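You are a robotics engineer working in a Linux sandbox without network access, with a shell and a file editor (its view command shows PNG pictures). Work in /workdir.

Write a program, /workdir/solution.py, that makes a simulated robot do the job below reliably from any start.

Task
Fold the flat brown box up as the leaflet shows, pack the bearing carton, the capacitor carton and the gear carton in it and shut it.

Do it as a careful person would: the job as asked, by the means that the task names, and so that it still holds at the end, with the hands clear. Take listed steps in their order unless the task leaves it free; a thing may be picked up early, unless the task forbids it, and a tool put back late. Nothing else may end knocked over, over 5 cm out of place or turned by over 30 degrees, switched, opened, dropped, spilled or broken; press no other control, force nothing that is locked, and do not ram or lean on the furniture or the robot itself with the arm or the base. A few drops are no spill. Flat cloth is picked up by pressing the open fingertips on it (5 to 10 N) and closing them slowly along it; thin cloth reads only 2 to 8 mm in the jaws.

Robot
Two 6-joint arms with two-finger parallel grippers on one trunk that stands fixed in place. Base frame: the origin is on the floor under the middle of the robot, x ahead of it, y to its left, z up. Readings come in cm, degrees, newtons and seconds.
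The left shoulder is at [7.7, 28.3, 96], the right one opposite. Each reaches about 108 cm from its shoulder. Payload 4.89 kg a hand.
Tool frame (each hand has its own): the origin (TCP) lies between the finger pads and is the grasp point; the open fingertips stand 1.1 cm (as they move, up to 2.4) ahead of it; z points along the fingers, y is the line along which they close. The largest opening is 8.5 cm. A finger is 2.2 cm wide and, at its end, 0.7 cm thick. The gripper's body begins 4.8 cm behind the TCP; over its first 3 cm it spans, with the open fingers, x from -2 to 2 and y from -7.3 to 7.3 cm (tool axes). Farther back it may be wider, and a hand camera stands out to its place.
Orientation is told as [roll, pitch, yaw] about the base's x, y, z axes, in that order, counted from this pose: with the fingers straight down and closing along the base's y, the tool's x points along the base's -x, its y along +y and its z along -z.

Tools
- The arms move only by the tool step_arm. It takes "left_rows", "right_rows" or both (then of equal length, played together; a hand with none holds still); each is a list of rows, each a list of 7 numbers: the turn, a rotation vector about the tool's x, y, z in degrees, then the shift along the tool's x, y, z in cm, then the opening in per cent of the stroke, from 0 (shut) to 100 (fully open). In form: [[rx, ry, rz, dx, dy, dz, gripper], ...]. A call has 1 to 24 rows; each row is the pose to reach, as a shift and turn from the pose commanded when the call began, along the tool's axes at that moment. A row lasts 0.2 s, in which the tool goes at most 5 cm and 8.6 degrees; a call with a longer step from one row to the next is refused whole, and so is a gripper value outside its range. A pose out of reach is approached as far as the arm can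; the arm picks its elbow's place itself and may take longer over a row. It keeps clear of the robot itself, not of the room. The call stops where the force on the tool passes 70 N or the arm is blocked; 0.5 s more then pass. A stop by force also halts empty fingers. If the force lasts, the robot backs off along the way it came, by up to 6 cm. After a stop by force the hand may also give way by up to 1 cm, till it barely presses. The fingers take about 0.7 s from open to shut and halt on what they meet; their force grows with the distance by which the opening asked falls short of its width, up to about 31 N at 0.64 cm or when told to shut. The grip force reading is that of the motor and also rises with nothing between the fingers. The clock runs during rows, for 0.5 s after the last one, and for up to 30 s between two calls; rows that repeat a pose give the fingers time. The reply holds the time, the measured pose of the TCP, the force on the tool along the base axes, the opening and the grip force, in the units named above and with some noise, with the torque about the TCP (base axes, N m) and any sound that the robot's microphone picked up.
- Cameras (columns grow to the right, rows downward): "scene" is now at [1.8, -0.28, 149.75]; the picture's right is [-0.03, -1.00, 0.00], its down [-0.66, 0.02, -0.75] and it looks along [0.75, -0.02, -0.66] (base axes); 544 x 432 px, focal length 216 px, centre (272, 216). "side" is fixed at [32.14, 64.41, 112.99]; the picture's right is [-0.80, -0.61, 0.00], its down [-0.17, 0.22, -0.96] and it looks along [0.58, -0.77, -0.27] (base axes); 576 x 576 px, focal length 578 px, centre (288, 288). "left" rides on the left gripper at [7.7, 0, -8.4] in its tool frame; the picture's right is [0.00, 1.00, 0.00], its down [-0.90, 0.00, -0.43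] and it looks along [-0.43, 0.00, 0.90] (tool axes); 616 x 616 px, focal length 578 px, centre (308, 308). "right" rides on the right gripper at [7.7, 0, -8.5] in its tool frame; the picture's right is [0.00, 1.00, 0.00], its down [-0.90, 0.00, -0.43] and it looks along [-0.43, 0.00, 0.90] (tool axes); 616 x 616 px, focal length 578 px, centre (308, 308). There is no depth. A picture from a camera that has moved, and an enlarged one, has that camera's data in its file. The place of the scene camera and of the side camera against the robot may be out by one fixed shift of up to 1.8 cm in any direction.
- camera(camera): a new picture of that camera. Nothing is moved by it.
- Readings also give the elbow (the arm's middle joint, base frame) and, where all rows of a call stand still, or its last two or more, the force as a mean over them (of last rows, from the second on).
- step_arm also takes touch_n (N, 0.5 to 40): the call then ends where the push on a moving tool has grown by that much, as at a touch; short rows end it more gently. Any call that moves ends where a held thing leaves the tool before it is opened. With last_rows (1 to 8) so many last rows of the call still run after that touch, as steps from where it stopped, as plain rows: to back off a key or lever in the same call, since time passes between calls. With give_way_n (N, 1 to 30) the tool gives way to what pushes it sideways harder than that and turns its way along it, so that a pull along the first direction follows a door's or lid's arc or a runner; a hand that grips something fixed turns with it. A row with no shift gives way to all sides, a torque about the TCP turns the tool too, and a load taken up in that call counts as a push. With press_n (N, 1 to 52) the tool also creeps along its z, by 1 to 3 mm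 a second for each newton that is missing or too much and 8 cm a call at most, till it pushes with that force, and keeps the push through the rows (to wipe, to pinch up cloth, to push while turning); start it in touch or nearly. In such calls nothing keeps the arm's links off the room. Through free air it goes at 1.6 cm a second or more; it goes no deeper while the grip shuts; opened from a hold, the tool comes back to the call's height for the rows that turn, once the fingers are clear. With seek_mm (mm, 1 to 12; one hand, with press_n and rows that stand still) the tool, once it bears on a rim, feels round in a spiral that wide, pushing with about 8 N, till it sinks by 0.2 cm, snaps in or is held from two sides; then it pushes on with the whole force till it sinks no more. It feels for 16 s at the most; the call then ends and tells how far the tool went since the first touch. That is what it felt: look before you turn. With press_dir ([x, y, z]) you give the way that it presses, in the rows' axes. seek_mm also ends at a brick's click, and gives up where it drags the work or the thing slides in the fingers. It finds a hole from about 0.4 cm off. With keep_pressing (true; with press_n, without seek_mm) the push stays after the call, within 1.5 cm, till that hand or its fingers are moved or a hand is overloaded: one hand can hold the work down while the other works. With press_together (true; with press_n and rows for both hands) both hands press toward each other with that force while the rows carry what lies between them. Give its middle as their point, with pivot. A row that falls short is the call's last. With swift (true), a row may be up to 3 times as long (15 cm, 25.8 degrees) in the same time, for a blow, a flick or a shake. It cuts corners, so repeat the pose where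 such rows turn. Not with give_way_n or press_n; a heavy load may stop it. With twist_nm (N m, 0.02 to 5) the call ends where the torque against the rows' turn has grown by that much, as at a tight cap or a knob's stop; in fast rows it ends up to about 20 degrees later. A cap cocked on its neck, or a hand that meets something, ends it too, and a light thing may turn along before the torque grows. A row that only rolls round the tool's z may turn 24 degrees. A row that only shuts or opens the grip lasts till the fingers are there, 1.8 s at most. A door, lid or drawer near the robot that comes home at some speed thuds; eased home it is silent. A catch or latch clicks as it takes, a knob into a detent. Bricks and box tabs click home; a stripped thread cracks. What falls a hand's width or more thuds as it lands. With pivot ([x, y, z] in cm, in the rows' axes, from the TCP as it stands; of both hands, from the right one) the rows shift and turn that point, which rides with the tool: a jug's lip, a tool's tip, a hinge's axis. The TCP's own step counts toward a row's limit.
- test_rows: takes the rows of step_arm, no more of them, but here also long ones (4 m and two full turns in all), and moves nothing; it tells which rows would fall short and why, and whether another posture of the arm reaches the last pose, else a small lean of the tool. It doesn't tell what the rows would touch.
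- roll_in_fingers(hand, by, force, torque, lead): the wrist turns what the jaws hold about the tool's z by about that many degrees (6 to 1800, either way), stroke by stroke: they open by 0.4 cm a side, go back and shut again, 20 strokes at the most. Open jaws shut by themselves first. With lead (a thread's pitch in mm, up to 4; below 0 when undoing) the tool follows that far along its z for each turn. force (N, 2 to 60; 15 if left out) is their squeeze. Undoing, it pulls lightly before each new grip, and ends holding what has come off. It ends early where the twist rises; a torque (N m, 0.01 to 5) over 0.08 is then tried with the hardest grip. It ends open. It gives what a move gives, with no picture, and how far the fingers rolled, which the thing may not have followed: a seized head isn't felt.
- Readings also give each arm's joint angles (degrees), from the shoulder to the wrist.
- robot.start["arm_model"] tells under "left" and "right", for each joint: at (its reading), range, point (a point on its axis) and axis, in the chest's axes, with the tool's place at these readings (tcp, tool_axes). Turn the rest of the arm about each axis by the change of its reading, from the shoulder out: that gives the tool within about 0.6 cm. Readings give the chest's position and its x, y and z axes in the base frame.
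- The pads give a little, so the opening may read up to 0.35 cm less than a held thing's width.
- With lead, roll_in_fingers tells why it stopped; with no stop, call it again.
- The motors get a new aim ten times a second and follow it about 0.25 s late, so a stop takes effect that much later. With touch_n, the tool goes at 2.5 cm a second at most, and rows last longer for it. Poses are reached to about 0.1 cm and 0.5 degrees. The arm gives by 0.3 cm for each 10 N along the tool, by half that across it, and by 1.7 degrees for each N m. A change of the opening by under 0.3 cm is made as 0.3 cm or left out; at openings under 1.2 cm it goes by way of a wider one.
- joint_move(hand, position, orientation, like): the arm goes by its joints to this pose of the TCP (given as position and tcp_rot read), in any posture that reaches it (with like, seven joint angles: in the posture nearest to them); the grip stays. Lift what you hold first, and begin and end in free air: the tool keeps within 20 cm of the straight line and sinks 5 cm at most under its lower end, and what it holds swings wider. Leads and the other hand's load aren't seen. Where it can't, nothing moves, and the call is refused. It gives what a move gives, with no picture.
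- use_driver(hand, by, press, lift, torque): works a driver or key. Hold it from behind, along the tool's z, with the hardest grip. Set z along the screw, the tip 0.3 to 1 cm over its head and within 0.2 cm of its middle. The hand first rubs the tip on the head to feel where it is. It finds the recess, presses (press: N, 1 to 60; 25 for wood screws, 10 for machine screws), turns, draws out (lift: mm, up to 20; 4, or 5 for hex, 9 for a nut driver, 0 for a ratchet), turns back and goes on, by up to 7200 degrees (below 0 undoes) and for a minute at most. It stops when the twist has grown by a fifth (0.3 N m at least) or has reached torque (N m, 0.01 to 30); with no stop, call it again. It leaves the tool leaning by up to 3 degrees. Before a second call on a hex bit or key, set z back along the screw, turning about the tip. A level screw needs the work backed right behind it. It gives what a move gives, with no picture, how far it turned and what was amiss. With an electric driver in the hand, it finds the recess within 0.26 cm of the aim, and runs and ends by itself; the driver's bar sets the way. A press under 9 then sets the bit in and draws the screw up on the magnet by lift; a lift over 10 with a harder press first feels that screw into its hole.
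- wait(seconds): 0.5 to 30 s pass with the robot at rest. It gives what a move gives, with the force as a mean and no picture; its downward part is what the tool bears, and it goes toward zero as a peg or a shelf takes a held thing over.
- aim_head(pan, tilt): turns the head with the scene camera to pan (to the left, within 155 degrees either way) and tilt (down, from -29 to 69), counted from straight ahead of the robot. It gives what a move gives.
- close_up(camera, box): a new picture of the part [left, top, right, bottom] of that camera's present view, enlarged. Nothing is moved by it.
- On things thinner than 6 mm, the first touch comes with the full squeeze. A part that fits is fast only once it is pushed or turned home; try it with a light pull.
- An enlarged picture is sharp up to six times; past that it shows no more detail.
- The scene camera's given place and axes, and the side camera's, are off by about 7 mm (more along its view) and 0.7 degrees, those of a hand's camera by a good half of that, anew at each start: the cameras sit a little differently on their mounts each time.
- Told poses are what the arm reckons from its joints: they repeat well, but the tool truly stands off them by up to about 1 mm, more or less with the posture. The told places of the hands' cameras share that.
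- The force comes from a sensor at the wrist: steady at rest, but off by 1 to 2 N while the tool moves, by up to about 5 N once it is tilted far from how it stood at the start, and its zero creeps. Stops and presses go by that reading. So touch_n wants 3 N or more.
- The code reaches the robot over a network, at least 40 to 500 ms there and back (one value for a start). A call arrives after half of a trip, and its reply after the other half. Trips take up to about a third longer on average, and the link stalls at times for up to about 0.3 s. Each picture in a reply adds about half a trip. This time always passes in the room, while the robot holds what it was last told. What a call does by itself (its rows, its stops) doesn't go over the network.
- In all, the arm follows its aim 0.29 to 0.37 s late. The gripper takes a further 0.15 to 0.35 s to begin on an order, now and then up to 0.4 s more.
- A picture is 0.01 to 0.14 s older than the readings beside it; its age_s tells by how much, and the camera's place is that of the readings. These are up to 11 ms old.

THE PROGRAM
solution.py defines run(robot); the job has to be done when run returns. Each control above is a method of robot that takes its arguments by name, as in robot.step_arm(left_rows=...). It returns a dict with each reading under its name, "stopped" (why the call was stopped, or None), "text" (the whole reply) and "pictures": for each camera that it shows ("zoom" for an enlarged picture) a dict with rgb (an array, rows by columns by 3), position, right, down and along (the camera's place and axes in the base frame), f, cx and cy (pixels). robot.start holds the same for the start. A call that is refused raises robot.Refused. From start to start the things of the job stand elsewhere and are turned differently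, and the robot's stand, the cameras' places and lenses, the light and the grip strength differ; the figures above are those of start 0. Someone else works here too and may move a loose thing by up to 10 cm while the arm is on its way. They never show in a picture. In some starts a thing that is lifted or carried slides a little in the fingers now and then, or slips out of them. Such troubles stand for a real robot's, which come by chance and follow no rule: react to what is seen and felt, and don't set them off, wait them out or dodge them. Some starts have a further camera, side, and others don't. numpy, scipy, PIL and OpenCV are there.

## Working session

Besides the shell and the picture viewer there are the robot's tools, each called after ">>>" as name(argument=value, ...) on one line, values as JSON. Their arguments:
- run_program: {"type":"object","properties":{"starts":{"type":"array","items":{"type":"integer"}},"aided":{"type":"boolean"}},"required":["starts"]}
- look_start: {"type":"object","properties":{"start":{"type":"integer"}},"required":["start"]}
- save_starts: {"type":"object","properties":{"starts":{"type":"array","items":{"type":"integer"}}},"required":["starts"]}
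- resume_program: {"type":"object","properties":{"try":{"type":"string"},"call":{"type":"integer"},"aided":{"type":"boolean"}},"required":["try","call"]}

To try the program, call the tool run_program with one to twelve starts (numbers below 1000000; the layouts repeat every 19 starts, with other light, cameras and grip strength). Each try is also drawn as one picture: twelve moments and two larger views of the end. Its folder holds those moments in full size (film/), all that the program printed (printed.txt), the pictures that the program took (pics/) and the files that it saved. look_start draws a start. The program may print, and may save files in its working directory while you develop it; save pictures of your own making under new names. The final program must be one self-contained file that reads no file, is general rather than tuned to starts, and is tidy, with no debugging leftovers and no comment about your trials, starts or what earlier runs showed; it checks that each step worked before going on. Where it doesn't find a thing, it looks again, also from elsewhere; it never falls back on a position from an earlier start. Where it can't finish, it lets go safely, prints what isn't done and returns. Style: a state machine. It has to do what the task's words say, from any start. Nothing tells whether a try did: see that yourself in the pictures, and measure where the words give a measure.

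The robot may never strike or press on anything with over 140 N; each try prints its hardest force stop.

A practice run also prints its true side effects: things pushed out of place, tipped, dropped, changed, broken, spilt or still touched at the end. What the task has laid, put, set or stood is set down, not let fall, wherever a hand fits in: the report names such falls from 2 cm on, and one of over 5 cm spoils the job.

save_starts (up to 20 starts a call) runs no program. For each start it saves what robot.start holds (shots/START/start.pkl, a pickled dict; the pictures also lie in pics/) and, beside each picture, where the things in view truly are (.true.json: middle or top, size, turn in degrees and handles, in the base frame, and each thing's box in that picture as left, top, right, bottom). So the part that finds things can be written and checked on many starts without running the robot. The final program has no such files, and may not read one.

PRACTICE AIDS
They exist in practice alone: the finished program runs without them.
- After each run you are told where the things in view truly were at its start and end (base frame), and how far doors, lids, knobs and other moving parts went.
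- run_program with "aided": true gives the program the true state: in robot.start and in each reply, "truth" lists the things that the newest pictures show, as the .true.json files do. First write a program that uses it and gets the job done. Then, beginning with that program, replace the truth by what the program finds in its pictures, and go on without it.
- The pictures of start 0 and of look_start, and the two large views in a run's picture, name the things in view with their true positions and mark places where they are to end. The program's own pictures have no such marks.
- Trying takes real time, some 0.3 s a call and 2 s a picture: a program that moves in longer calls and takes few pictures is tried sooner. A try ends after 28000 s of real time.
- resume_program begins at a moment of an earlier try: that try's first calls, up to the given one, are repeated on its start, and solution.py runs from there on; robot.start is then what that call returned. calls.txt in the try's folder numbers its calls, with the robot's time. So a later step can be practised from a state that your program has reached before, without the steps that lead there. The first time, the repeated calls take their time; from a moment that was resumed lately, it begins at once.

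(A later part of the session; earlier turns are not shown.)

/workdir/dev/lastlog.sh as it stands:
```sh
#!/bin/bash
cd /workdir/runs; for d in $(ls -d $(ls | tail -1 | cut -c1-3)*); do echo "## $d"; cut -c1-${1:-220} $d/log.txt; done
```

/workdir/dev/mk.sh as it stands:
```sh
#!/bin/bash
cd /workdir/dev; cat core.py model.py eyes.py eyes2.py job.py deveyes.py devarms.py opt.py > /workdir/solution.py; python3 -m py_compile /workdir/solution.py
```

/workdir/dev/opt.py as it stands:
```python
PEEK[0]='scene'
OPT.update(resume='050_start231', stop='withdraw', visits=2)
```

```bash
cd /workdir/dev; ./lastlog.sh 200
```

```text
## 055_start231
resumed shut_lid 706.2 706.9
== shut_lid 706.9
     look#0 [68.42 15.57 76.1 ] 1.3 err[ 0.02 -0.03  0.1 ] -0.41 q0.26 0.27 nfe=97/90  0.2s
lowered t=746.8 | l tip[0.09 8.12 4.93] e[ 0.08  0.24 -0.26] F[ 2.64  1.54 20.3 ] g0.0 | r tip[-0.2   0.91  9.63] e[-0.18 -0.04 -0.03] F[-1.29  0.33 -1.9 ] g0.0
     >  box[ 0.08 -0.07  0.  ] yaw 2.0 tilt 0 nS=90 nFE=90 fFE=90 FW=90 WT=92 IW=87 BW=91 LID=64 FLAP=59 nW=90 fW=91 unseen:fS,nBE,fBE bear[-4.62 -0.16  1.4 ] 2 t0 capa[ 0.38 -0.08  1.5 ] 1 t0 gear[ 5
rocked t=750.4 | l tip[0.12 8.16 5.04] e[0.1  0.36 0.17] F[-2.91  8.17 29.1 ] g0.0 | r tip[-0.18  0.83  9.66] e[-0.17 -0.11  0.  ] F[-0.84 -1.58  0.1 ] g0.0
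     >  box[ 0.08 -0.07  0.  ] yaw 2.0 tilt 0 nS=90 nFE=90 fFE=90 FW=91 WT=92 IW=87 BW=91 LID=63 FLAP=95 nW=90 fW=91 unseen:fS,nBE,fBE bear[-4.62 -0.16  1.4 ] 2 t0 capa[ 0.38 -0.18  1.5 ] 1 t0 gear[ 5
lowered t=752.5 | l tip[0.12 8.15 5.05] e[0.1  0.34 0.18] F[-2.48  9.66 26.9 ] g0.0 | r tip[-0.2   1.6   8.84] e[-0.19 -0.12 -0.1 ] F[-1.14 -1.67 -0.6 ] g0.0
     >  box[ 0.08 -0.07  0.  ] yaw 2.0 tilt 0 nS=90 nFE=90 fFE=90 FW=91 WT=92 IW=87 BW=91 LID=70 FLAP=99 nW=90 fW=91 unseen:fS,nBE,fBE bear[-4.62 -0.16  1.4 ] 2 t0 capa[ 0.38 -0.18  1.5 ] 1 t0 gear[ 5
rocked t=755.0 | l tip[0.13 8.12 5.  ] e[0.12 0.31 0.02] F[ 2.73  5.54 12.6 ] g0.0 | r tip[-0.22  1.64  8.84] e[-0.21 -0.08 -0.1 ] F[-2.24 -1.65 -0.2 ] g0.0
     >  box[ 0.08 -0.07  0.  ] yaw 2.0 tilt 0 nS=90 nFE=90 fFE=90 FW=91 WT=92 IW=87 BW=91 LID=70 FLAP=96 nW=90 fW=91 unseen:fS,nBE,fBE bear[-4.62 -0.16  1.4 ] 2 t0 capa[ 0.38 -0.18  1.5 ] 1 t0 gear[ 5
lowered t=757.1 | l tip[0.13 8.12 5.  ] e[0.12 0.31 0.02] F[ 2.8   4.24 13.1 ] g0.0 | r tip[-0.22  2.16  7.4 ] e[-0.2  -0.09 -0.1 ] F[-1.04 -1.58  0.3 ] g0.0
     >  box[ 0.08 -0.07  0.  ] yaw 2.0 tilt 0 nS=90 fS=90 nFE=90 fFE=90 FW=90 WT=92 IW=87 LID=79 FLAP=97 nW=90 fW=91 unseen:nBE,fBE,BW bear[-4.62 -0.16  1.4 ] 2 t0 capa[ 0.38 -0.18  1.5 ] 1 t0 gear[ 5
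left t=760.7 | l tip[ 0.05 25.29 10.85] e[0. 0. 0.] F[ 1.08 -0.93 -0.6 ] g0.0 | r tip[-0.2   2.18  7.35] e[-0.18 -0.07 -0.15] F[-1.53 -1.27 -0.8 ] g0.0
     >  box[ 0.08 -0.07  0.  ] yaw 2.0 tilt 0 nS=90 fS=90 nFE=90 fFE=90 FW=89 WT=92 IW=87 LID=80 FLAP=95 nW=90 fW=91 unseen:nBE,fBE,BW bear[-4.62 -0.16  1.4 ] 2 t0 capa[ 0.38 -0.18  1.5 ] 1 t0 gear[ 5
lowered t=764.0 | l tip[ 0.04 25.27 10.83] e[-0.   -0.02 -0.02] F[ 0.98 -1.02 -0.8 ] g0.0 | r tip[-0.14  2.85  5.08] e[-0.13 -0.03 -0.14] F[-0.72 -0.78  0.1 ] g0.0
     >  box[ 0.08 -0.07  0.  ] yaw 2.0 tilt 0 nS=90 fS=90 nFE=90 fFE=90 FW=89 WT=92 IW=87 LID=94 FLAP=86 nW=90 fW=91 unseen:nBE,fBE,BW bear[-4.62 -0.16  1.4 ] 2 t0 capa[ 0.38 -0.18  1.5 ] 1 t0 gear[ 5
     look#1 [68.5  15.38 76.1 ] 1.3 err[-0.   -0.12  0.1 ] -0.43 q0.23 0.33 lid=94/94 nfe=97/90 nbe=96/89 nwg=92/90 fwg=64/91  5.0s
== withdraw 773.6
```

```bash
cd /workdir/dev; echo "PEEK[0]='scene'" > opt.py; ./mk.sh
```

```text
(no output)
```

>>> run_program(starts=[238,300,301,302,303,304,305,306,307,308,309,310], aided=true)

```text
start 238: the program ran to its end; ended at 903 s after 332 calls; force stops 0; side effects: none; picture: runs/056_start238/film.png
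truly, at the start (base frame, cm): flat brown box middle [74.0, -9.6, 76.1], turned 178.0 degrees; bearing carton middle [94.3, 5.6, 77.2], turned -88.0 degrees; flat brown box inside top [74.0, -9.8, 76.3], turned 178.0 degrees; capacitor carton middle [95.1, -5.0, 77.3], turned -83.0 degrees; gear carton middle [95.2, -17.7, 77.1], turned -84.0 degrees; flat brown box right lid wing middle [63.1, -30.1, 76.1], turned to 0.0 degrees (shut 90.0, open 0.0); flat brown box right back ear middle [62.6, -19.7, 76.1], turned to 0.0 degrees (shut 90.0, open 0.0); flat brown box lid middle [73.2, -30.2, 76.1], turned to 0.0 degrees (shut 90.0, open 0.0); flat brown box lid flap middle [72.8, -39.8, 76.1], turned to 0.0 degrees (shut 90.0, open 0.0); flat brown box back wall middle [73.6, -20.2, 76.1], turned to -0.0 degrees (shut 90.0, open 0.0); flat brown box right side middle [63.0, -9.1, 76.1], turned to 0.0 degrees (shut 90.0, open 0.0); flat brown box right front ear middle [63.4, 1.6, 76.1], turned to -0.0 degrees (shut 90.0, open 0.0); flat brown box inner wall middle [74.7, 6.4, 76.1], turned to 0.0 degrees (shut 90.0, open 0.0); flat brown box wall top middle [74.6, 3.7, 76.1], turned to -0.0 degrees (shut 90.0, open 0.0); flat brown box left lid wing middle [83.2, -30.9, 76.1], turned to 0.0 degrees (shut 90.0, open 0.0); flat brown box front wall middle [74.5, 1.0, 76.1], turned to -0.0 degrees (shut 90.0, open 0.0)
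truly, at the end (base frame, cm): flat brown box middle [68.7, 15.7, 76.1], turned -179.0 degrees; bearing carton middle [64.0, 15.6, 77.5], turned -89.0 degrees; flat brown box inside top [68.7, 15.6, 76.3], turned -179.0 degrees; capacitor carton middle [69.0, 15.3, 77.6], turned -89.0 degrees; gear carton middle [74.0, 15.5, 77.4], turned -89.0 degrees; flat brown box wall top middle [68.6, 23.6, 81.0], turned to 89.9 degrees (shut 90.0, open 0.0); flat brown box right front ear middle [62.8, 23.5, 78.6], turned to 89.6 degrees (shut 90.0, open 0.0); flat brown box front wall middle [68.6, 23.9, 78.6], turned to 89.4 degrees (shut 90.0, open 0.0); flat brown box inner wall middle [68.6, 23.2, 78.6], turned to 89.3 degrees (shut 90.0, open 0.0); flat brown box lid flap middle [68.6, 22.8, 78.6], turned to 85.7 degrees (shut 90.0, open 0.0); flat brown box left front ear middle [74.3, 23.7, 78.6], turned to 89.6 degrees (shut 90.0, open 0.0); flat brown box lid middle [68.7, 15.0, 80.8], turned to 94.0 degrees (shut 90.0, open 0.0); flat brown box right side middle [60.0, 15.6, 78.6], turned to 89.5 degrees (shut 90.0, open 0.0); flat brown box right lid wing middle [60.5, 15.2, 78.9], turned to 89.9 degrees (shut 90.0, open 0.0); flat brown box left lid wing middle [76.9, 15.4, 78.9], turned to 90.9 degrees (shut 90.0, open 0.0); flat brown box left side middle [77.4, 15.9, 78.6], turned to 89.5 degrees (shut 90.0, open 0.0)
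truly, parts that move: flat brown box right lid wing turns from 90 (shut) to 0 (open) degrees: 0 at the start, 0 to 159.9 on the way, 89.9 at the end; flat brown box right back ear turns from 90 (shut) to 0 (open) degrees: 0 at the start, -27.9 to 164 on the way, 89.4 at the end; flat brown box lid turns from 90 (shut) to 0 (open) degrees: 0 at the start, -0.3 to 94 on the way, 94 at the end; flat brown box lid flap turns from 90 (shut) to 0 (open) degrees: 0 at the start, -0.1 to 110 on the way, 85.7 at the end; flat brown box back wall turns from 90 (shut) to 0 (open) degrees: -0 at the start, -1.7 to 90.6 on the way, 87.5 at the end; flat brown box right side turns from 90 (shut) to 0 (open) degrees: 0 at the start, 0 to 146.6 on the way, 89.5 at the end; flat brown box right front ear turns from 90 (shut) to 0 (open) degrees: -0 at the start, -27.9 to 165.2 on the way, 89.6 at the end; flat brown box inner wall turns from 90 (shut) to 0 (open) degrees: 0 at the start, 0 to 121.5 on the way, 89.3 at the end
The box is folded, packed and shut.

start 300: the program ran to its end; ended at 772 s after 329 calls; force stops 0; side effects: none; picture: runs/056_start300/film.png
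truly, at the start (base frame, cm): flat brown box middle [76.6, 14.7, 76.1], turned 175.0 degrees; bearing carton middle [97.2, 15.8, 77.2], turned -76.0 degrees; flat brown box inside top [76.6, 14.6, 76.3], turned 175.0 degrees; capacitor carton middle [97.7, 5.0, 77.3], turned -100.0 degrees; gear carton middle [97.0, -8.2, 77.1], turned -103.0 degrees; flat brown box right front ear middle [66.6, 26.5, 76.1], turned to -0.0 degrees (shut 90.0, open 0.0); flat brown box right lid wing middle [64.6, -5.2, 76.1], turned to 0.0 degrees (shut 90.0, open 0.0); flat brown box inner wall middle [78.1, 30.7, 76.1], turned to 0.0 degrees (shut 90.0, open 0.0); flat brown box wall top middle [77.8, 28.0, 76.1], turned to -0.0 degrees (shut 90.0, open 0.0); flat brown box lid flap middle [73.7, -15.3, 76.1], turned to 0.0 degrees (shut 90.0, open 0.0); flat brown box front wall middle [77.6, 25.3, 76.1], turned to -0.0 degrees (shut 90.0, open 0.0); flat brown box right side middle [65.6, 15.8, 76.1], turned to 0.0 degrees (shut 90.0, open 0.0); flat brown box lid middle [74.6, -5.8, 76.1], turned to 0.0 degrees (shut 90.0, open 0.0); flat brown box right back ear middle [64.6, 5.3, 76.1], turned to 0.0 degrees (shut 90.0, open 0.0); flat brown box back wall middle [75.6, 4.2, 76.1], turned to -0.0 degrees (shut 90.0, open 0.0); flat brown box left front ear middle [88.6, 24.4, 76.1], turned to -0.0 degrees (shut 90.0, open 0.0)
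truly, at the end (base frame, cm): flat brown box middle [72.8, 15.6, 76.1], turned -178.0 degrees; bearing carton middle [68.1, 15.2, 77.5], turned -88.0 degrees; flat brown box inside top [72.8, 15.4, 76.3], turned -178.0 degrees; capacitor carton middle [73.1, 15.5, 77.6], turned -88.0 degrees; gear carton middle [77.8, 15.6, 77.4], turned -89.0 degrees; flat brown box wall top middle [72.5, 23.4, 81.0], turned to 87.7 degrees (shut 90.0, open 0.0); flat brown box right front ear middle [66.8, 23.3, 78.6], turned to 89.6 degrees (shut 90.0, open 0.0); flat brown box front wall middle [72.5, 23.8, 78.6], turned to 89.4 degrees (shut 90.0, open 0.0); flat brown box inner wall middle [72.6, 23.1, 78.6], turned to 91.5 degrees (shut 90.0, open 0.0); flat brown box lid flap middle [72.6, 22.6, 78.6], turned to 85.7 degrees (shut 90.0, open 0.0); flat brown box left front ear middle [78.3, 23.6, 78.6], turned to 89.6 degrees (shut 90.0, open 0.0); flat brown box lid middle [72.8, 14.9, 80.8], turned to 93.9 degrees (shut 90.0, open 0.0); flat brown box right side middle [64.1, 15.3, 78.6], turned to 89.5 degrees (shut 90.0, open 0.0); flat brown box right lid wing middle [64.6, 14.9, 78.9], turned to 89.6 degrees (shut 90.0, open 0.0); flat brown box left lid wing middle [81.0, 15.4, 78.9], turned to 90.2 degrees (shut 90.0, open 0.0); flat brown box left side middle [81.4, 15.9, 78.6], turned to 89.5 degrees (shut 90.0, open 0.0)
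truly, parts that move: flat brown box right front ear turns from 90 (shut) to 0 (open) degrees: -0 at the start, -35.6 to 163.3 on the way, 89.6 at the end; flat brown box right lid wing turns from 90 (shut) to 0 (open) degrees: 0 at the start, 0 to 160.6 on the way, 89.6 at the end; flat brown box inner wall turns from 90 (shut) to 0 (open) degrees: 0 at the start, 0 to 122.9 on the way, 91.5 at the end; flat brown box wall top turns from 90 (shut) to 0 (open) degrees: -0 at the start, -0 to 90.4 on the way, 87.7 at the end; flat brown box lid flap turns from 90 (shut) to 0 (open) degrees: 0 at the start, 0 to 110.7 on the way, 85.7 at the end; flat brown box front wall turns from 90 (shut) to 0 (open) degrees: -0 at the start, -0 to 90.7 on the way, 89.4 at the end; flat brown box right side turns from 90 (shut) to 0 (open) degrees: 0 at the start, 0 to 148.3 on the way, 89.5 at the end; flat brown box lid turns from 90 (shut) to 0 (open) degrees: 0 at the start, -0.3 to 93.9 on the way, 93.9 at the end
The box is folded, packed and shut.

start 301: the program ran to its end; ended at 806 s after 331 calls; force stops 0; side effects: none; picture: runs/056_start301/film.png
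truly, at the start (base frame, cm): flat brown box middle [71.5, 12.0, 76.1], turned -164.0 degrees; bearing carton middle [94.5, 17.0, 77.2], turned -91.0 degrees; flat brown box inside top [71.5, 11.8, 76.3], turned -164.0 degrees; capacitor carton middle [92.7, 9.7, 77.3], turned -95.0 degrees; gear carton middle [95.0, -7.2, 77.1], turned -84.0 degrees; flat brown box right lid wing middle [67.7, -10.9, 76.1], turned to 0.0 degrees (shut 90.0, open 0.0); flat brown box inner wall middle [67.0, 27.4, 76.1], turned to 0.0 degrees (shut 90.0, open 0.0); flat brown box right back ear middle [63.8, -1.2, 76.1], turned to 0.0 degrees (shut 90.0, open 0.0); flat brown box wall top middle [67.8, 24.8, 76.1], turned to -0.0 degrees (shut 90.0, open 0.0); flat brown box right front ear middle [57.9, 19.2, 76.1], turned to -0.0 degrees (shut 90.0, open 0.0); flat brown box front wall middle [68.5, 22.2, 76.1], turned to -0.0 degrees (shut 90.0, open 0.0); flat brown box right side middle [60.9, 8.9, 76.1], turned to 0.0 degrees (shut 90.0, open 0.0); flat brown box lid middle [77.3, -7.8, 76.1], turned to 0.0 degrees (shut 90.0, open 0.0); flat brown box left front ear middle [79.1, 25.4, 76.1], turned to -0.0 degrees (shut 90.0, open 0.0); flat brown box back wall middle [74.5, 1.8, 76.1], turned to -0.0 degrees (shut 90.0, open 0.0); flat brown box lid flap middle [79.9, -17.0, 76.1], turned to 0.0 degrees (shut 90.0, open 0.0)
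truly, at the end (base frame, cm): flat brown box middle [68.3, 15.4, 76.1], turned -179.0 degrees; bearing carton middle [63.5, 15.3, 77.5], turned -89.0 degrees; flat brown box inside top [68.3, 15.2, 76.3], turned -179.0 degrees; capacitor carton middle [68.6, 15.1, 77.6], turned -89.0 degrees; gear carton middle [73.4, 15.2, 77.4], turned -89.0 degrees; flat brown box wall top middle [68.1, 23.2, 81.0], turned to 88.6 degrees (shut 90.0, open 0.0); flat brown box right front ear middle [62.4, 23.1, 78.6], turned to 89.6 degrees (shut 90.0, open 0.0); flat brown box front wall middle [68.1, 23.6, 78.6], turned to 89.4 degrees (shut 90.0, open 0.0); flat brown box inner wall middle [68.1, 22.8, 78.6], turned to 90.5 degrees (shut 90.0, open 0.0); flat brown box lid flap middle [68.1, 22.4, 78.4], turned to 85.0 degrees (shut 90.0, open 0.0); flat brown box left front ear middle [73.9, 23.3, 78.6], turned to 89.6 degrees (shut 90.0, open 0.0); flat brown box lid middle [68.3, 14.7, 80.7], turned to 94.7 degrees (shut 90.0, open 0.0); flat brown box right side middle [59.6, 15.2, 78.6], turned to 89.6 degrees (shut 90.0, open 0.0); flat brown box right lid wing middle [60.1, 14.7, 78.8], turned to 90.1 degrees (shut 90.0, open 0.0); flat brown box left lid wing middle [76.5, 15.1, 78.8], turned to 90.7 degrees (shut 90.0, open 0.0); flat brown box left side middle [77.0, 15.6, 78.6], turned to 89.6 degrees (shut 90.0, open 0.0)
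truly, parts that move: flat brown box right lid wing turns from 90 (shut) to 0 (open) degrees: 0 at the start, 0 to 158.7 on the way, 90.1 at the end; flat brown box inner wall turns from 90 (shut) to 0 (open) degrees: 0 at the start, 0 to 120.2 on the way, 90.5 at the end; flat brown box right back ear turns from 90 (shut) to 0 (open) degrees: 0 at the start, -30.9 to 165.2 on the way, 89.5 at the end; flat brown box wall top turns from 90 (shut) to 0 (open) degrees: -0 at the start, -0 to 91.6 on the way, 88.6 at the end; flat brown box right front ear turns from 90 (shut) to 0 (open) degrees: -0 at the start, -31 to 166.1 on the way, 89.6 at the end; flat brown box front wall turns from 90 (shut) to 0 (open) degrees: -0 at the start, -0 to 90.6 on the way, 89.4 at the end; flat brown box right side turns from 90 (shut) to 0 (open) degrees: 0 at the start, 0 to 147.3 on the way, 89.6 at the end; flat brown box lid turns from 90 (shut) to 0 (open) degrees: 0 at the start, -0.4 to 94.7 on the way, 94.7 at the end
The box is folded, packed and shut.

start 302: the program ran to its end; ended at 850 s after 371 calls; force stops 0; side effects: none; picture: runs/056_start302/film.png
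truly, at the start (base frame, cm): flat brown box middle [78.0, 9.3, 76.1], turned -178.0 degrees; bearing carton middle [100.4, 14.9, 77.2], turned -76.0 degrees; flat brown box inside top [78.0, 9.2, 76.3], turned -178.0 degrees; capacitor carton middle [97.8, 7.2, 77.3], turned -109.0 degrees; gear carton middle [100.7, -3.8, 77.1], turned -71.0 degrees; flat brown box right front ear middle [66.7, 19.7, 76.1], turned to -0.0 degrees (shut 90.0, open 0.0); flat brown box inner wall middle [77.5, 25.3, 76.1], turned to 0.0 degrees (shut 90.0, open 0.0); flat brown box wall top middle [77.6, 22.6, 76.1], turned to -0.0 degrees (shut 90.0, open 0.0); flat brown box front wall middle [77.7, 19.9, 76.1], turned to -0.0 degrees (shut 90.0, open 0.0); flat brown box right side middle [67.0, 9.0, 76.1], turned to 0.0 degrees (shut 90.0, open 0.0); flat brown box right lid wing middle [68.6, -11.9, 76.1], turned to 0.0 degrees (shut 90.0, open 0.0); flat brown box right back ear middle [67.3, -1.5, 76.1], turned to 0.0 degrees (shut 90.0, open 0.0); flat brown box lid flap middle [79.0, -20.9, 76.1], turned to 0.0 degrees (shut 90.0, open 0.0); flat brown box left front ear middle [88.7, 20.4, 76.1], turned to -0.0 degrees (shut 90.0, open 0.0); flat brown box lid middle [78.7, -11.3, 76.1], turned to 0.0 degrees (shut 90.0, open 0.0)
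truly, at the end (base frame, cm): flat brown box middle [72.9, 15.6, 76.1], turned -179.0 degrees; bearing carton middle [68.0, 15.6, 77.5], turned -89.0 degrees; flat brown box inside top [72.9, 15.5, 76.3], turned -179.0 degrees; capacitor carton middle [73.1, 15.6, 77.6], turned -89.0 degrees; gear carton middle [78.0, 15.5, 77.4], turned -89.0 degrees; flat brown box wall top middle [72.8, 23.5, 81.0], turned to 88.4 degrees (shut 90.0, open 0.0); flat brown box right front ear middle [67.0, 23.4, 78.6], turned to 89.6 degrees (shut 90.0, open 0.0); flat brown box front wall middle [72.8, 23.8, 78.6], turned to 89.4 degrees (shut 90.0, open 0.0); flat brown box inner wall middle [72.8, 23.1, 78.6], turned to 90.8 degrees (shut 90.0, open 0.0); flat brown box lid flap middle [72.8, 22.7, 78.9], turned to 86.7 degrees (shut 90.0, open 0.0); flat brown box left front ear middle [78.5, 23.6, 78.6], turned to 89.6 degrees (shut 90.0, open 0.0); flat brown box lid middle [73.0, 14.9, 80.9], turned to 92.9 degrees (shut 90.0, open 0.0); flat brown box right lid wing middle [64.7, 15.1, 79.1], turned to 89.6 degrees (shut 90.0, open 0.0); flat brown box right side middle [64.3, 15.5, 78.6], turned to 89.3 degrees (shut 90.0, open 0.0); flat brown box left lid wing middle [81.1, 15.4, 79.1], turned to 90.8 degrees (shut 90.0, open 0.0); flat brown box left side middle [81.6, 15.8, 78.6], turned to 89.3 degrees (shut 90.0, open 0.0)
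truly, parts that move: flat brown box right front ear turns from 90 (shut) to 0 (open) degrees: -0 at the start, -27.9 to 164.1 on the way, 89.6 at the end; flat brown box inner wall turns from 90 (shut) to 0 (open) degrees: 0 at the start, 0 to 124.5 on the way, 90.8 at the end; flat brown box wall top turns from 90 (shut) to 0 (open) degrees: -0 at the start, -0 to 91.1 on the way, 88.4 at the end; flat brown box front wall turns from 90 (shut) to 0 (open) degrees: -0 at the start, -0 to 90.6 on the way, 89.4 at the end; flat brown box right side turns from 90 (shut) to 0 (open) degrees: 0 at the start, 0 to 146.5 on the way, 89.3 at the end; flat brown box right lid wing turns from 90 (shut) to 0 (open) degrees: 0 at the start, 0 to 161.8 on the way, 89.6 at the end; flat brown box right back ear turns from 90 (shut) to 0 (open) degrees: 0 at the start, -27.9 to 165.3 on the way, 89.4 at the end; flat brown box lid flap turns from 90 (shut) to 0 (open) degrees: 0 at the start, 0 to 110.4 on the way, 86.7 at the end
Trouble with putting the cartons in: the right arm was stopped (stopped in row 11 (right hand): the held thing left the tool; the commanded pose is now the measured one).
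Trouble with putting the cartons in: the right arm was stopped (stopped in row 8 (right hand): the held thing left the tool; the commanded pose is now the measured one).
The box is folded, packed and shut.

start 303: the program ran to its end; ended at 822 s after 333 calls; force stops 0; side effects: none; picture: runs/056_start303/film.png
truly, at the start (base frame, cm): flat brown box middle [68.5, -8.1, 76.1], turned -174.0 degrees; bearing carton middle [84.8, 6.1, 77.2], turned -98.0 degrees; flat brown box inside top [68.5, -8.3, 76.3], turned -174.0 degrees; capacitor carton middle [86.0, -7.2, 77.3], turned -88.0 degrees; gear carton middle [85.3, -15.0, 77.1], turned -90.0 degrees; flat brown box right lid wing middle [60.8, -30.0, 76.1], turned to 0.0 degrees (shut 90.0, open 0.0); flat brown box right back ear middle [58.7, -19.8, 76.1], turned to 0.0 degrees (shut 90.0, open 0.0); flat brown box lid flap middle [71.8, -38.1, 76.1], turned to 0.0 degrees (shut 90.0, open 0.0); flat brown box lid middle [70.8, -28.6, 76.1], turned to 0.0 degrees (shut 90.0, open 0.0); flat brown box inner wall middle [66.8, 7.8, 76.1], turned to 0.0 degrees (shut 90.0, open 0.0); flat brown box back wall middle [69.7, -18.6, 76.1], turned to -0.0 degrees (shut 90.0, open 0.0); flat brown box wall top middle [67.1, 5.2, 76.1], turned to -0.0 degrees (shut 90.0, open 0.0); flat brown box front wall middle [67.4, 2.4, 76.1], turned to -0.0 degrees (shut 90.0, open 0.0); test block lid middle [82.3, 30.0, 79.0], turned to -0.0 degrees (shut 0.0, open 100.0); flat brown box right front ear middle [56.4, 1.4, 76.1], turned to -0.0 degrees (shut 90.0, open 0.0); flat brown box right side middle [57.5, -9.3, 76.1], turned to 0.0 degrees (shut 90.0, open 0.0)
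truly, at the end (base frame, cm): flat brown box middle [58.7, 15.4, 76.1], turned -179.0 degrees; bearing carton middle [53.8, 15.3, 77.5], turned -89.0 degrees; flat brown box inside top [58.7, 15.2, 76.3], turned -179.0 degrees; capacitor carton middle [58.9, 15.3, 77.6], turned -89.0 degrees; gear carton middle [63.5, 15.2, 77.4], turned -89.0 degrees; flat brown box wall top middle [58.6, 23.2, 81.0], turned to 89.9 degrees (shut 90.0, open 0.0); flat brown box right front ear middle [52.8, 23.1, 78.6], turned to 89.6 degrees (shut 90.0, open 0.0); flat brown box front wall middle [58.6, 23.6, 78.6], turned to 89.4 degrees (shut 90.0, open 0.0); flat brown box inner wall middle [58.6, 22.9, 78.6], turned to 89.2 degrees (shut 90.0, open 0.0); flat brown box lid flap middle [58.6, 22.4, 78.8], turned to 86.5 degrees (shut 90.0, open 0.0); flat brown box left front ear middle [64.3, 23.3, 78.6], turned to 89.6 degrees (shut 90.0, open 0.0); flat brown box lid middle [58.7, 14.7, 80.9], turned to 93.2 degrees (shut 90.0, open 0.0); flat brown box right lid wing middle [50.5, 14.8, 79.0], turned to 89.4 degrees (shut 90.0, open 0.0); flat brown box right side middle [50.0, 15.3, 78.6], turned to 89.3 degrees (shut 90.0, open 0.0); flat brown box left lid wing middle [66.9, 15.1, 79.0], turned to 90.5 degrees (shut 90.0, open 0.0); flat brown box left side middle [67.4, 15.5, 78.6], turned to 89.3 degrees (shut 90.0, open 0.0)
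truly, parts that move: flat brown box right lid wing turns from 90 (shut) to 0 (open) degrees: 0 at the start, 0 to 160.9 on the way, 89.4 at the end; flat brown box right back ear turns from 90 (shut) to 0 (open) degrees: 0 at the start, -27.9 to 166 on the way, 89.4 at the end; flat brown box lid flap turns from 90 (shut) to 0 (open) degrees: 0 at the start, 0 to 111.7 on the way, 86.5 at the end; flat brown box lid turns from 90 (shut) to 0 (open) degrees: 0 at the start, -0.4 to 93.2 on the way, 93.2 at the end; flat brown box inner wall turns from 90 (shut) to 0 (open) degrees: 0 at the start, 0 to 121.8 on the way, 89.2 at the end; flat brown box back wall turns from 90 (shut) to 0 (open) degrees: -0 at the start, -1.7 to 90.6 on the way, 87.4 at the end; flat brown box wall top turns from 90 (shut) to 0 (open) degrees: -0 at the start, -0 to 93 on the way, 89.9 at the end; flat brown box front wall turns from 90 (shut) to 0 (open) degrees: -0 at the start, -0 to 90.6 on the way, 89.4 at the end
The box is folded, packed and shut.

start 304: the program ran to its end; ended at 846 s after 331 calls; force stops 0; side effects: none; picture: runs/056_start304/film.png
truly, at the start (base frame, cm): flat brown box middle [81.0, 0.3, 76.1], turned 161.0 degrees; bearing carton middle [100.8, 11.0, 77.2], turned -95.0 degrees; flat brown box inside top [81.0, 0.1, 76.3], turned 161.0 degrees; capacitor carton middle [99.9, 1.7, 77.3], turned -103.0 degrees; gear carton middle [97.9, -7.9, 77.1], turned -91.0 degrees; flat brown box right front ear middle [74.0, 14.0, 76.1], turned to -0.0 degrees (shut 90.0, open 0.0); flat brown box inner wall middle [86.2, 15.4, 76.1], turned to 0.0 degrees (shut 90.0, open 0.0); flat brown box wall top middle [85.3, 12.9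, 76.1], turned to -0.0 degrees (shut 90.0, open 0.0); flat brown box front wall middle [84.4, 10.3, 76.1], turned to -0.0 degrees (shut 90.0, open 0.0); flat brown box right side middle [70.5, 3.9, 76.1], turned to 0.0 degrees (shut 90.0, open 0.0); test block lid middle [97.3, 35.0, 79.0], turned to -0.0 degrees (shut 0.0, open 100.0); flat brown box right lid wing middle [64.7, -16.3, 76.1], turned to 0.0 degrees (shut 90.0, open 0.0); quick-connect test block middle [98.0, 35.0, 78.1], turned -90.0 degrees; flat brown box lid flap middle [71.2, -28.3, 76.1], turned to 0.0 degrees (shut 90.0, open 0.0); flat brown box left front ear middle [95.0, 6.9, 76.1], turned to -0.0 degrees (shut 90.0, open 0.0); flat brown box lid middle [74.3, -19.2, 76.1], turned to 0.0 degrees (shut 90.0, open 0.0)
truly, at the end (base frame, cm): flat brown box middle [73.3, 15.3, 76.1], turned -180.0 degrees; bearing carton middle [68.5, 15.3, 77.5], turned -90.0 degrees; flat brown box inside top [73.3, 15.1, 76.3], turned -180.0 degrees; capacitor carton middle [73.5, 15.1, 77.6], turned -90.0 degrees; gear carton middle [78.3, 15.1, 77.4], turned -90.0 degrees; flat brown box wall top middle [73.2, 23.2, 81.0], turned to 90.6 degrees (shut 90.0, open 0.0); flat brown box right front ear middle [67.5, 23.1, 78.6], turned to 89.6 degrees (shut 90.0, open 0.0); flat brown box front wall middle [73.2, 23.5, 78.6], turned to 89.4 degrees (shut 90.0, open 0.0); flat brown box inner wall middle [73.2, 22.8, 78.6], turned to 88.6 degrees (shut 90.0, open 0.0); flat brown box lid flap middle [73.3, 22.3, 78.8], turned to 86.5 degrees (shut 90.0, open 0.0); flat brown box left front ear middle [79.0, 23.2, 78.6], turned to 89.6 degrees (shut 90.0, open 0.0); flat brown box lid middle [73.3, 14.6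, 80.9], turned to 93.2 degrees (shut 90.0, open 0.0); flat brown box right lid wing middle [65.1, 14.9, 79.0], turned to 90.1 degrees (shut 90.0, open 0.0); flat brown box right side middle [64.6, 15.3, 78.6], turned to 89.4 degrees (shut 90.0, open 0.0); flat brown box left lid wing middle [81.5, 14.9, 79.0], turned to 90.3 degrees (shut 90.0, open 0.0); flat brown box left side middle [82.0, 15.3, 78.6], turned to 89.4 degrees (shut 90.0, open 0.0)
truly, parts that move: flat brown box right front ear turns from 90 (shut) to 0 (open) degrees: -0 at the start, -27.9 to 164.8 on the way, 89.6 at the end; flat brown box inner wall turns from 90 (shut) to 0 (open) degrees: 0 at the start, 0 to 121.1 on the way, 88.6 at the end; flat brown box wall top turns from 90 (shut) to 0 (open) degrees: -0 at the start, -0 to 93.5 on the way, 90.6 at the end; flat brown box front wall turns from 90 (shut) to 0 (open) degrees: -0 at the start, -0 to 90.6 on the way, 89.4 at the end; flat brown box right side turns from 90 (shut) to 0 (open) degrees: 0 at the start, 0 to 146.7 on the way, 89.4 at the end; test block lid turns from 0 (shut) to 100 (open) degrees: -0 at the start, -0 to -0 on the way, -0 at the end; flat brown box right lid wing turns from 90 (shut) to 0 (open) degrees: 0 at the start, 0 to 160.4 on the way, 90.1 at the end; flat brown box lid flap turns from 90 (shut) to 0 (open) degrees: 0 at the start, 0 to 109.7 on the way, 86.5 at the end
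The box is folded, packed and shut.

start 305: the program ran to its end; ended at 812 s after 332 calls; force stops 0; side effects: none; picture: runs/056_start305/film.png
truly, at the start (base frame, cm): flat brown box middle [73.5, -5.6, 76.1], turned -174.0 degrees; bearing carton middle [95.7, 12.7, 77.2], turned -75.0 degrees; flat brown box inside top [73.6, -5.8, 76.3], turned -174.0 degrees; capacitor carton middle [95.7, -0.4, 77.3], turned -107.0 degrees; gear carton middle [93.1, -9.1, 77.1], turned -71.0 degrees; flat brown box right lid wing middle [65.8, -27.5, 76.1], turned to 0.0 degrees (shut 90.0, open 0.0); flat brown box right back ear middle [63.7, -17.2, 76.1], turned to 0.0 degrees (shut 90.0, open 0.0); flat brown box lid middle [75.7, -26.1, 76.1], turned to 0.0 degrees (shut 90.0, open 0.0); flat brown box inner wall middle [71.9, 10.3, 76.1], turned to 0.0 degrees (shut 90.0, open 0.0); flat brown box lid flap middle [76.7, -35.7, 76.1], turned to 0.0 degrees (shut 90.0, open 0.0); flat brown box right front ear middle [61.4, 3.9, 76.1], turned to -0.0 degrees (shut 90.0, open 0.0); flat brown box wall top middle [72.1, 7.6, 76.1], turned to -0.0 degrees (shut 90.0, open 0.0); flat brown box front wall middle [72.4, 4.9, 76.1], turned to -0.0 degrees (shut 90.0, open 0.0); flat brown box back wall middle [74.7, -16.1, 76.1], turned to -0.0 degrees (shut 90.0, open 0.0); flat brown box right side middle [62.5, -6.8, 76.1], turned to 0.0 degrees (shut 90.0, open 0.0); flat brown box left lid wing middle [85.7, -25.4, 76.1], turned to 0.0 degrees (shut 90.0, open 0.0)
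truly, at the end (base frame, cm): flat brown box middle [68.8, 15.6, 76.1], turned -178.0 degrees; bearing carton middle [64.1, 15.4, 77.5], turned -88.0 degrees; flat brown box inside top [68.8, 15.5, 76.3], turned -178.0 degrees; capacitor carton middle [69.1, 15.4, 77.6], turned -88.0 degrees; gear carton middle [73.9, 15.6, 77.4], turned -88.0 degrees; flat brown box wall top middle [68.5, 23.5, 81.0], turned to 89.7 degrees (shut 90.0, open 0.0); flat brown box right front ear middle [62.8, 23.3, 78.6], turned to 89.6 degrees (shut 90.0, open 0.0); flat brown box front wall middle [68.5, 23.8, 78.6], turned to 89.4 degrees (shut 90.0, open 0.0); flat brown box lid flap middle [68.6, 22.6, 79.0], turned to 87.0 degrees (shut 90.0, open 0.0); flat brown box inner wall middle [68.6, 23.1, 78.6], turned to 89.4 degrees (shut 90.0, open 0.0); flat brown box left front ear middle [74.3, 23.7, 78.6], turned to 89.6 degrees (shut 90.0, open 0.0); flat brown box lid middle [68.8, 14.9, 81.0], turned to 92.6 degrees (shut 90.0, open 0.0); flat brown box right lid wing middle [60.6, 14.9, 79.1], turned to 90.0 degrees (shut 90.0, open 0.0); flat brown box right side middle [60.1, 15.3, 78.6], turned to 89.3 degrees (shut 90.0, open 0.0); flat brown box left lid wing middle [77.1, 15.5, 79.1], turned to 88.8 degrees (shut 90.0, open 0.0); flat brown box left side middle [77.5, 15.9, 78.6], turned to 89.3 degrees (shut 90.0, open 0.0)
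truly, parts that move: flat brown box right lid wing turns from 90 (shut) to 0 (open) degrees: 0 at the start, 0 to 158.6 on the way, 90 at the end; flat brown box right back ear turns from 90 (shut) to 0 (open) degrees: 0 at the start, -27.9 to 162.8 on the way, 89.4 at the end; flat brown box lid turns from 90 (shut) to 0 (open) degrees: 0 at the start, -0.4 to 92.6 on the way, 92.6 at the end; flat brown box inner wall turns from 90 (shut) to 0 (open) degrees: 0 at the start, 0 to 121 on the way, 89.4 at the end; flat brown box lid flap turns from 90 (shut) to 0 (open) degrees: 0 at the start, 0 to 110.1 on the way, 87 at the end; flat brown box right front ear turns from 90 (shut) to 0 (open) degrees: -0 at the start, -27.9 to 164.2 on the way, 89.6 at the end; flat brown box wall top turns from 90 (shut) to 0 (open) degrees: -0 at the start, -0 to 92.6 on the way, 89.7 at the end; flat brown box front wall turns from 90 (shut) to 0 (open) degrees: -0 at the start, -0 to 90.8 on the way, 89.4 at the end
The box is folded, packed and shut.

start 306: the program ran to its end; ended at 830 s after 361 calls; force stops 0; side effects: none; picture: runs/056_start306/film.png
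truly, at the start (base frame, cm): flat brown box middle [78.9, -1.1, 76.1], turned 169.0 degrees; bearing carton middle [100.7, 17.7, 77.2], turned -82.0 degrees; flat brown box inside top [78.8, -1.2, 76.3], turned 169.0 degrees; capacitor carton middle [97.7, 6.0, 77.3], turned -86.0 degrees; gear carton middle [98.4, -3.6, 77.1], turned -121.0 degrees; flat brown box lid flap middle [73.1, -30.7, 76.1], turned to 0.0 degrees (shut 90.0, open 0.0); flat brown box right lid wing middle [65.0, -19.7, 76.1], turned to 0.0 degrees (shut 90.0, open 0.0); flat brown box lid middle [75.0, -21.3, 76.1], turned to 0.0 degrees (shut 90.0, open 0.0); flat brown box left lid wing middle [84.8, -23.5, 76.1], turned to 0.0 degrees (shut 90.0, open 0.0); flat brown box right back ear middle [66.0, -9.3, 76.1], turned to 0.0 degrees (shut 90.0, open 0.0); flat brown box back wall middle [76.9, -11.4, 76.1], turned to -0.0 degrees (shut 90.0, open 0.0); flat brown box left back ear middle [87.7, -13.5, 76.1], turned to 0.0 degrees (shut 90.0, open 0.0); flat brown box right side middle [68.0, 1.0, 76.1], turned to 0.0 degrees (shut 90.0, open 0.0); flat brown box right front ear middle [70.0, 11.6, 76.1], turned to -0.0 degrees (shut 90.0, open 0.0); flat brown box left side middle [89.7, -3.1, 76.1], turned to 0.0 degrees (shut 90.0, open 0.0); flat brown box inner wall middle [81.9, 14.7, 76.1], turned to 0.0 degrees (shut 90.0, open 0.0)
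truly, at the end (base frame, cm): flat brown box middle [74.1, 15.4, 76.2], turned -173.0 degrees; bearing carton middle [100.7, 17.7, 77.2], turned -82.0 degrees; flat brown box inside top [74.2, 15.2, 76.3], turned -173.0 degrees; capacitor carton middle [97.7, 6.0, 77.3], turned -86.0 degrees; gear carton middle [98.4, -3.6, 77.1], turned -121.0 degrees; flat brown box wall top middle [73.2, 23.2, 80.9], turned to 93.5 degrees (shut 90.0, open 0.0); flat brown box right front ear middle [67.5, 22.5, 78.6], turned to 89.6 degrees (shut 90.0, open 0.0); flat brown box lid flap middle [77.8, -14.6, 76.2], turned to 0.0 degrees (shut 90.0, open 0.0); flat brown box front wall middle [73.1, 23.5, 78.6], turned to 89.4 degrees (shut 90.0, open 0.0); flat brown box inner wall middle [73.2, 22.8, 78.5], turned to 85.7 degrees (shut 90.0, open 0.0); flat brown box left front ear middle [78.9, 23.8, 78.6], turned to 89.6 degrees (shut 90.0, open 0.0); flat brown box right lid wing middle [66.7, -6.6, 76.2], turned to 0.0 degrees (shut 90.0, open 0.0); flat brown box right side middle [65.5, 14.3, 78.6], turned to 89.8 degrees (shut 90.0, open 0.0); flat brown box lid middle [76.6, -5.1, 76.1], turned to 0.1 degrees (shut 90.0, open 0.0); flat brown box left side middle [82.7, 16.4, 78.6], turned to 89.8 degrees (shut 90.0, open 0.0); flat brown box left lid wing middle [86.6, -4.2, 76.2], turned to 0.0 degrees (shut 90.0, open 0.0)
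truly, parts that move: flat brown box lid flap turns from 90 (shut) to 0 (open) degrees: 0 at the start, 0 to 0 on the way, 0 at the end; flat brown box right lid wing turns from 90 (shut) to 0 (open) degrees: 0 at the start, 0 to 0 on the way, 0 at the end; flat brown box lid turns from 90 (shut) to 0 (open) degrees: 0 at the start, -0.4 to 0.2 on the way, 0.1 at the end; flat brown box left lid wing turns from 90 (shut) to 0 (open) degrees: 0 at the start, 0 to 0 on the way, 0 at the end; flat brown box right back ear turns from 90 (shut) to 0 (open) degrees: 0 at the start, -27.9 to 0.3 on the way, -12.8 at the end; flat brown box back wall turns from 90 (shut) to 0 (open) degrees: -0 at the start, -1.7 to 0.4 on the way, -0.1 at the end; flat brown box left back ear turns from 90 (shut) to 0 (open) degrees: 0 at the start, -21.1 to 0.2 on the way, -8.5 at the end; flat brown box right side turns from 90 (shut) to 0 (open) degrees: 0 at the start, 0 to 146.6 on the way, 89.8 at the end
Trouble with locking the front wall: the tabs have not clicked into their slots.
Trouble with locking the front wall: the tabs have not clicked into their slots.
Trouble with locking the front wall: the tabs have not clicked into their slots.
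Trouble with locking the front wall: the tabs have not clicked into their slots.
Trouble with locking the front wall: the tabs have not clicked into their slots.
Trouble with locking the front wall: the tabs have not clicked into their slots.
Not done: locking the front wall, turning in the back ears, folding the lid's flap and wings, raising the back wall, finding the cartons, picking the cartons, putting the cartons in, checking the cartons, shutting the lid, taking the hands away.

start 307: the program ran to its end; ended at 770 s after 332 calls; force stops 0; side effects: none; picture: runs/056_start307/film.png
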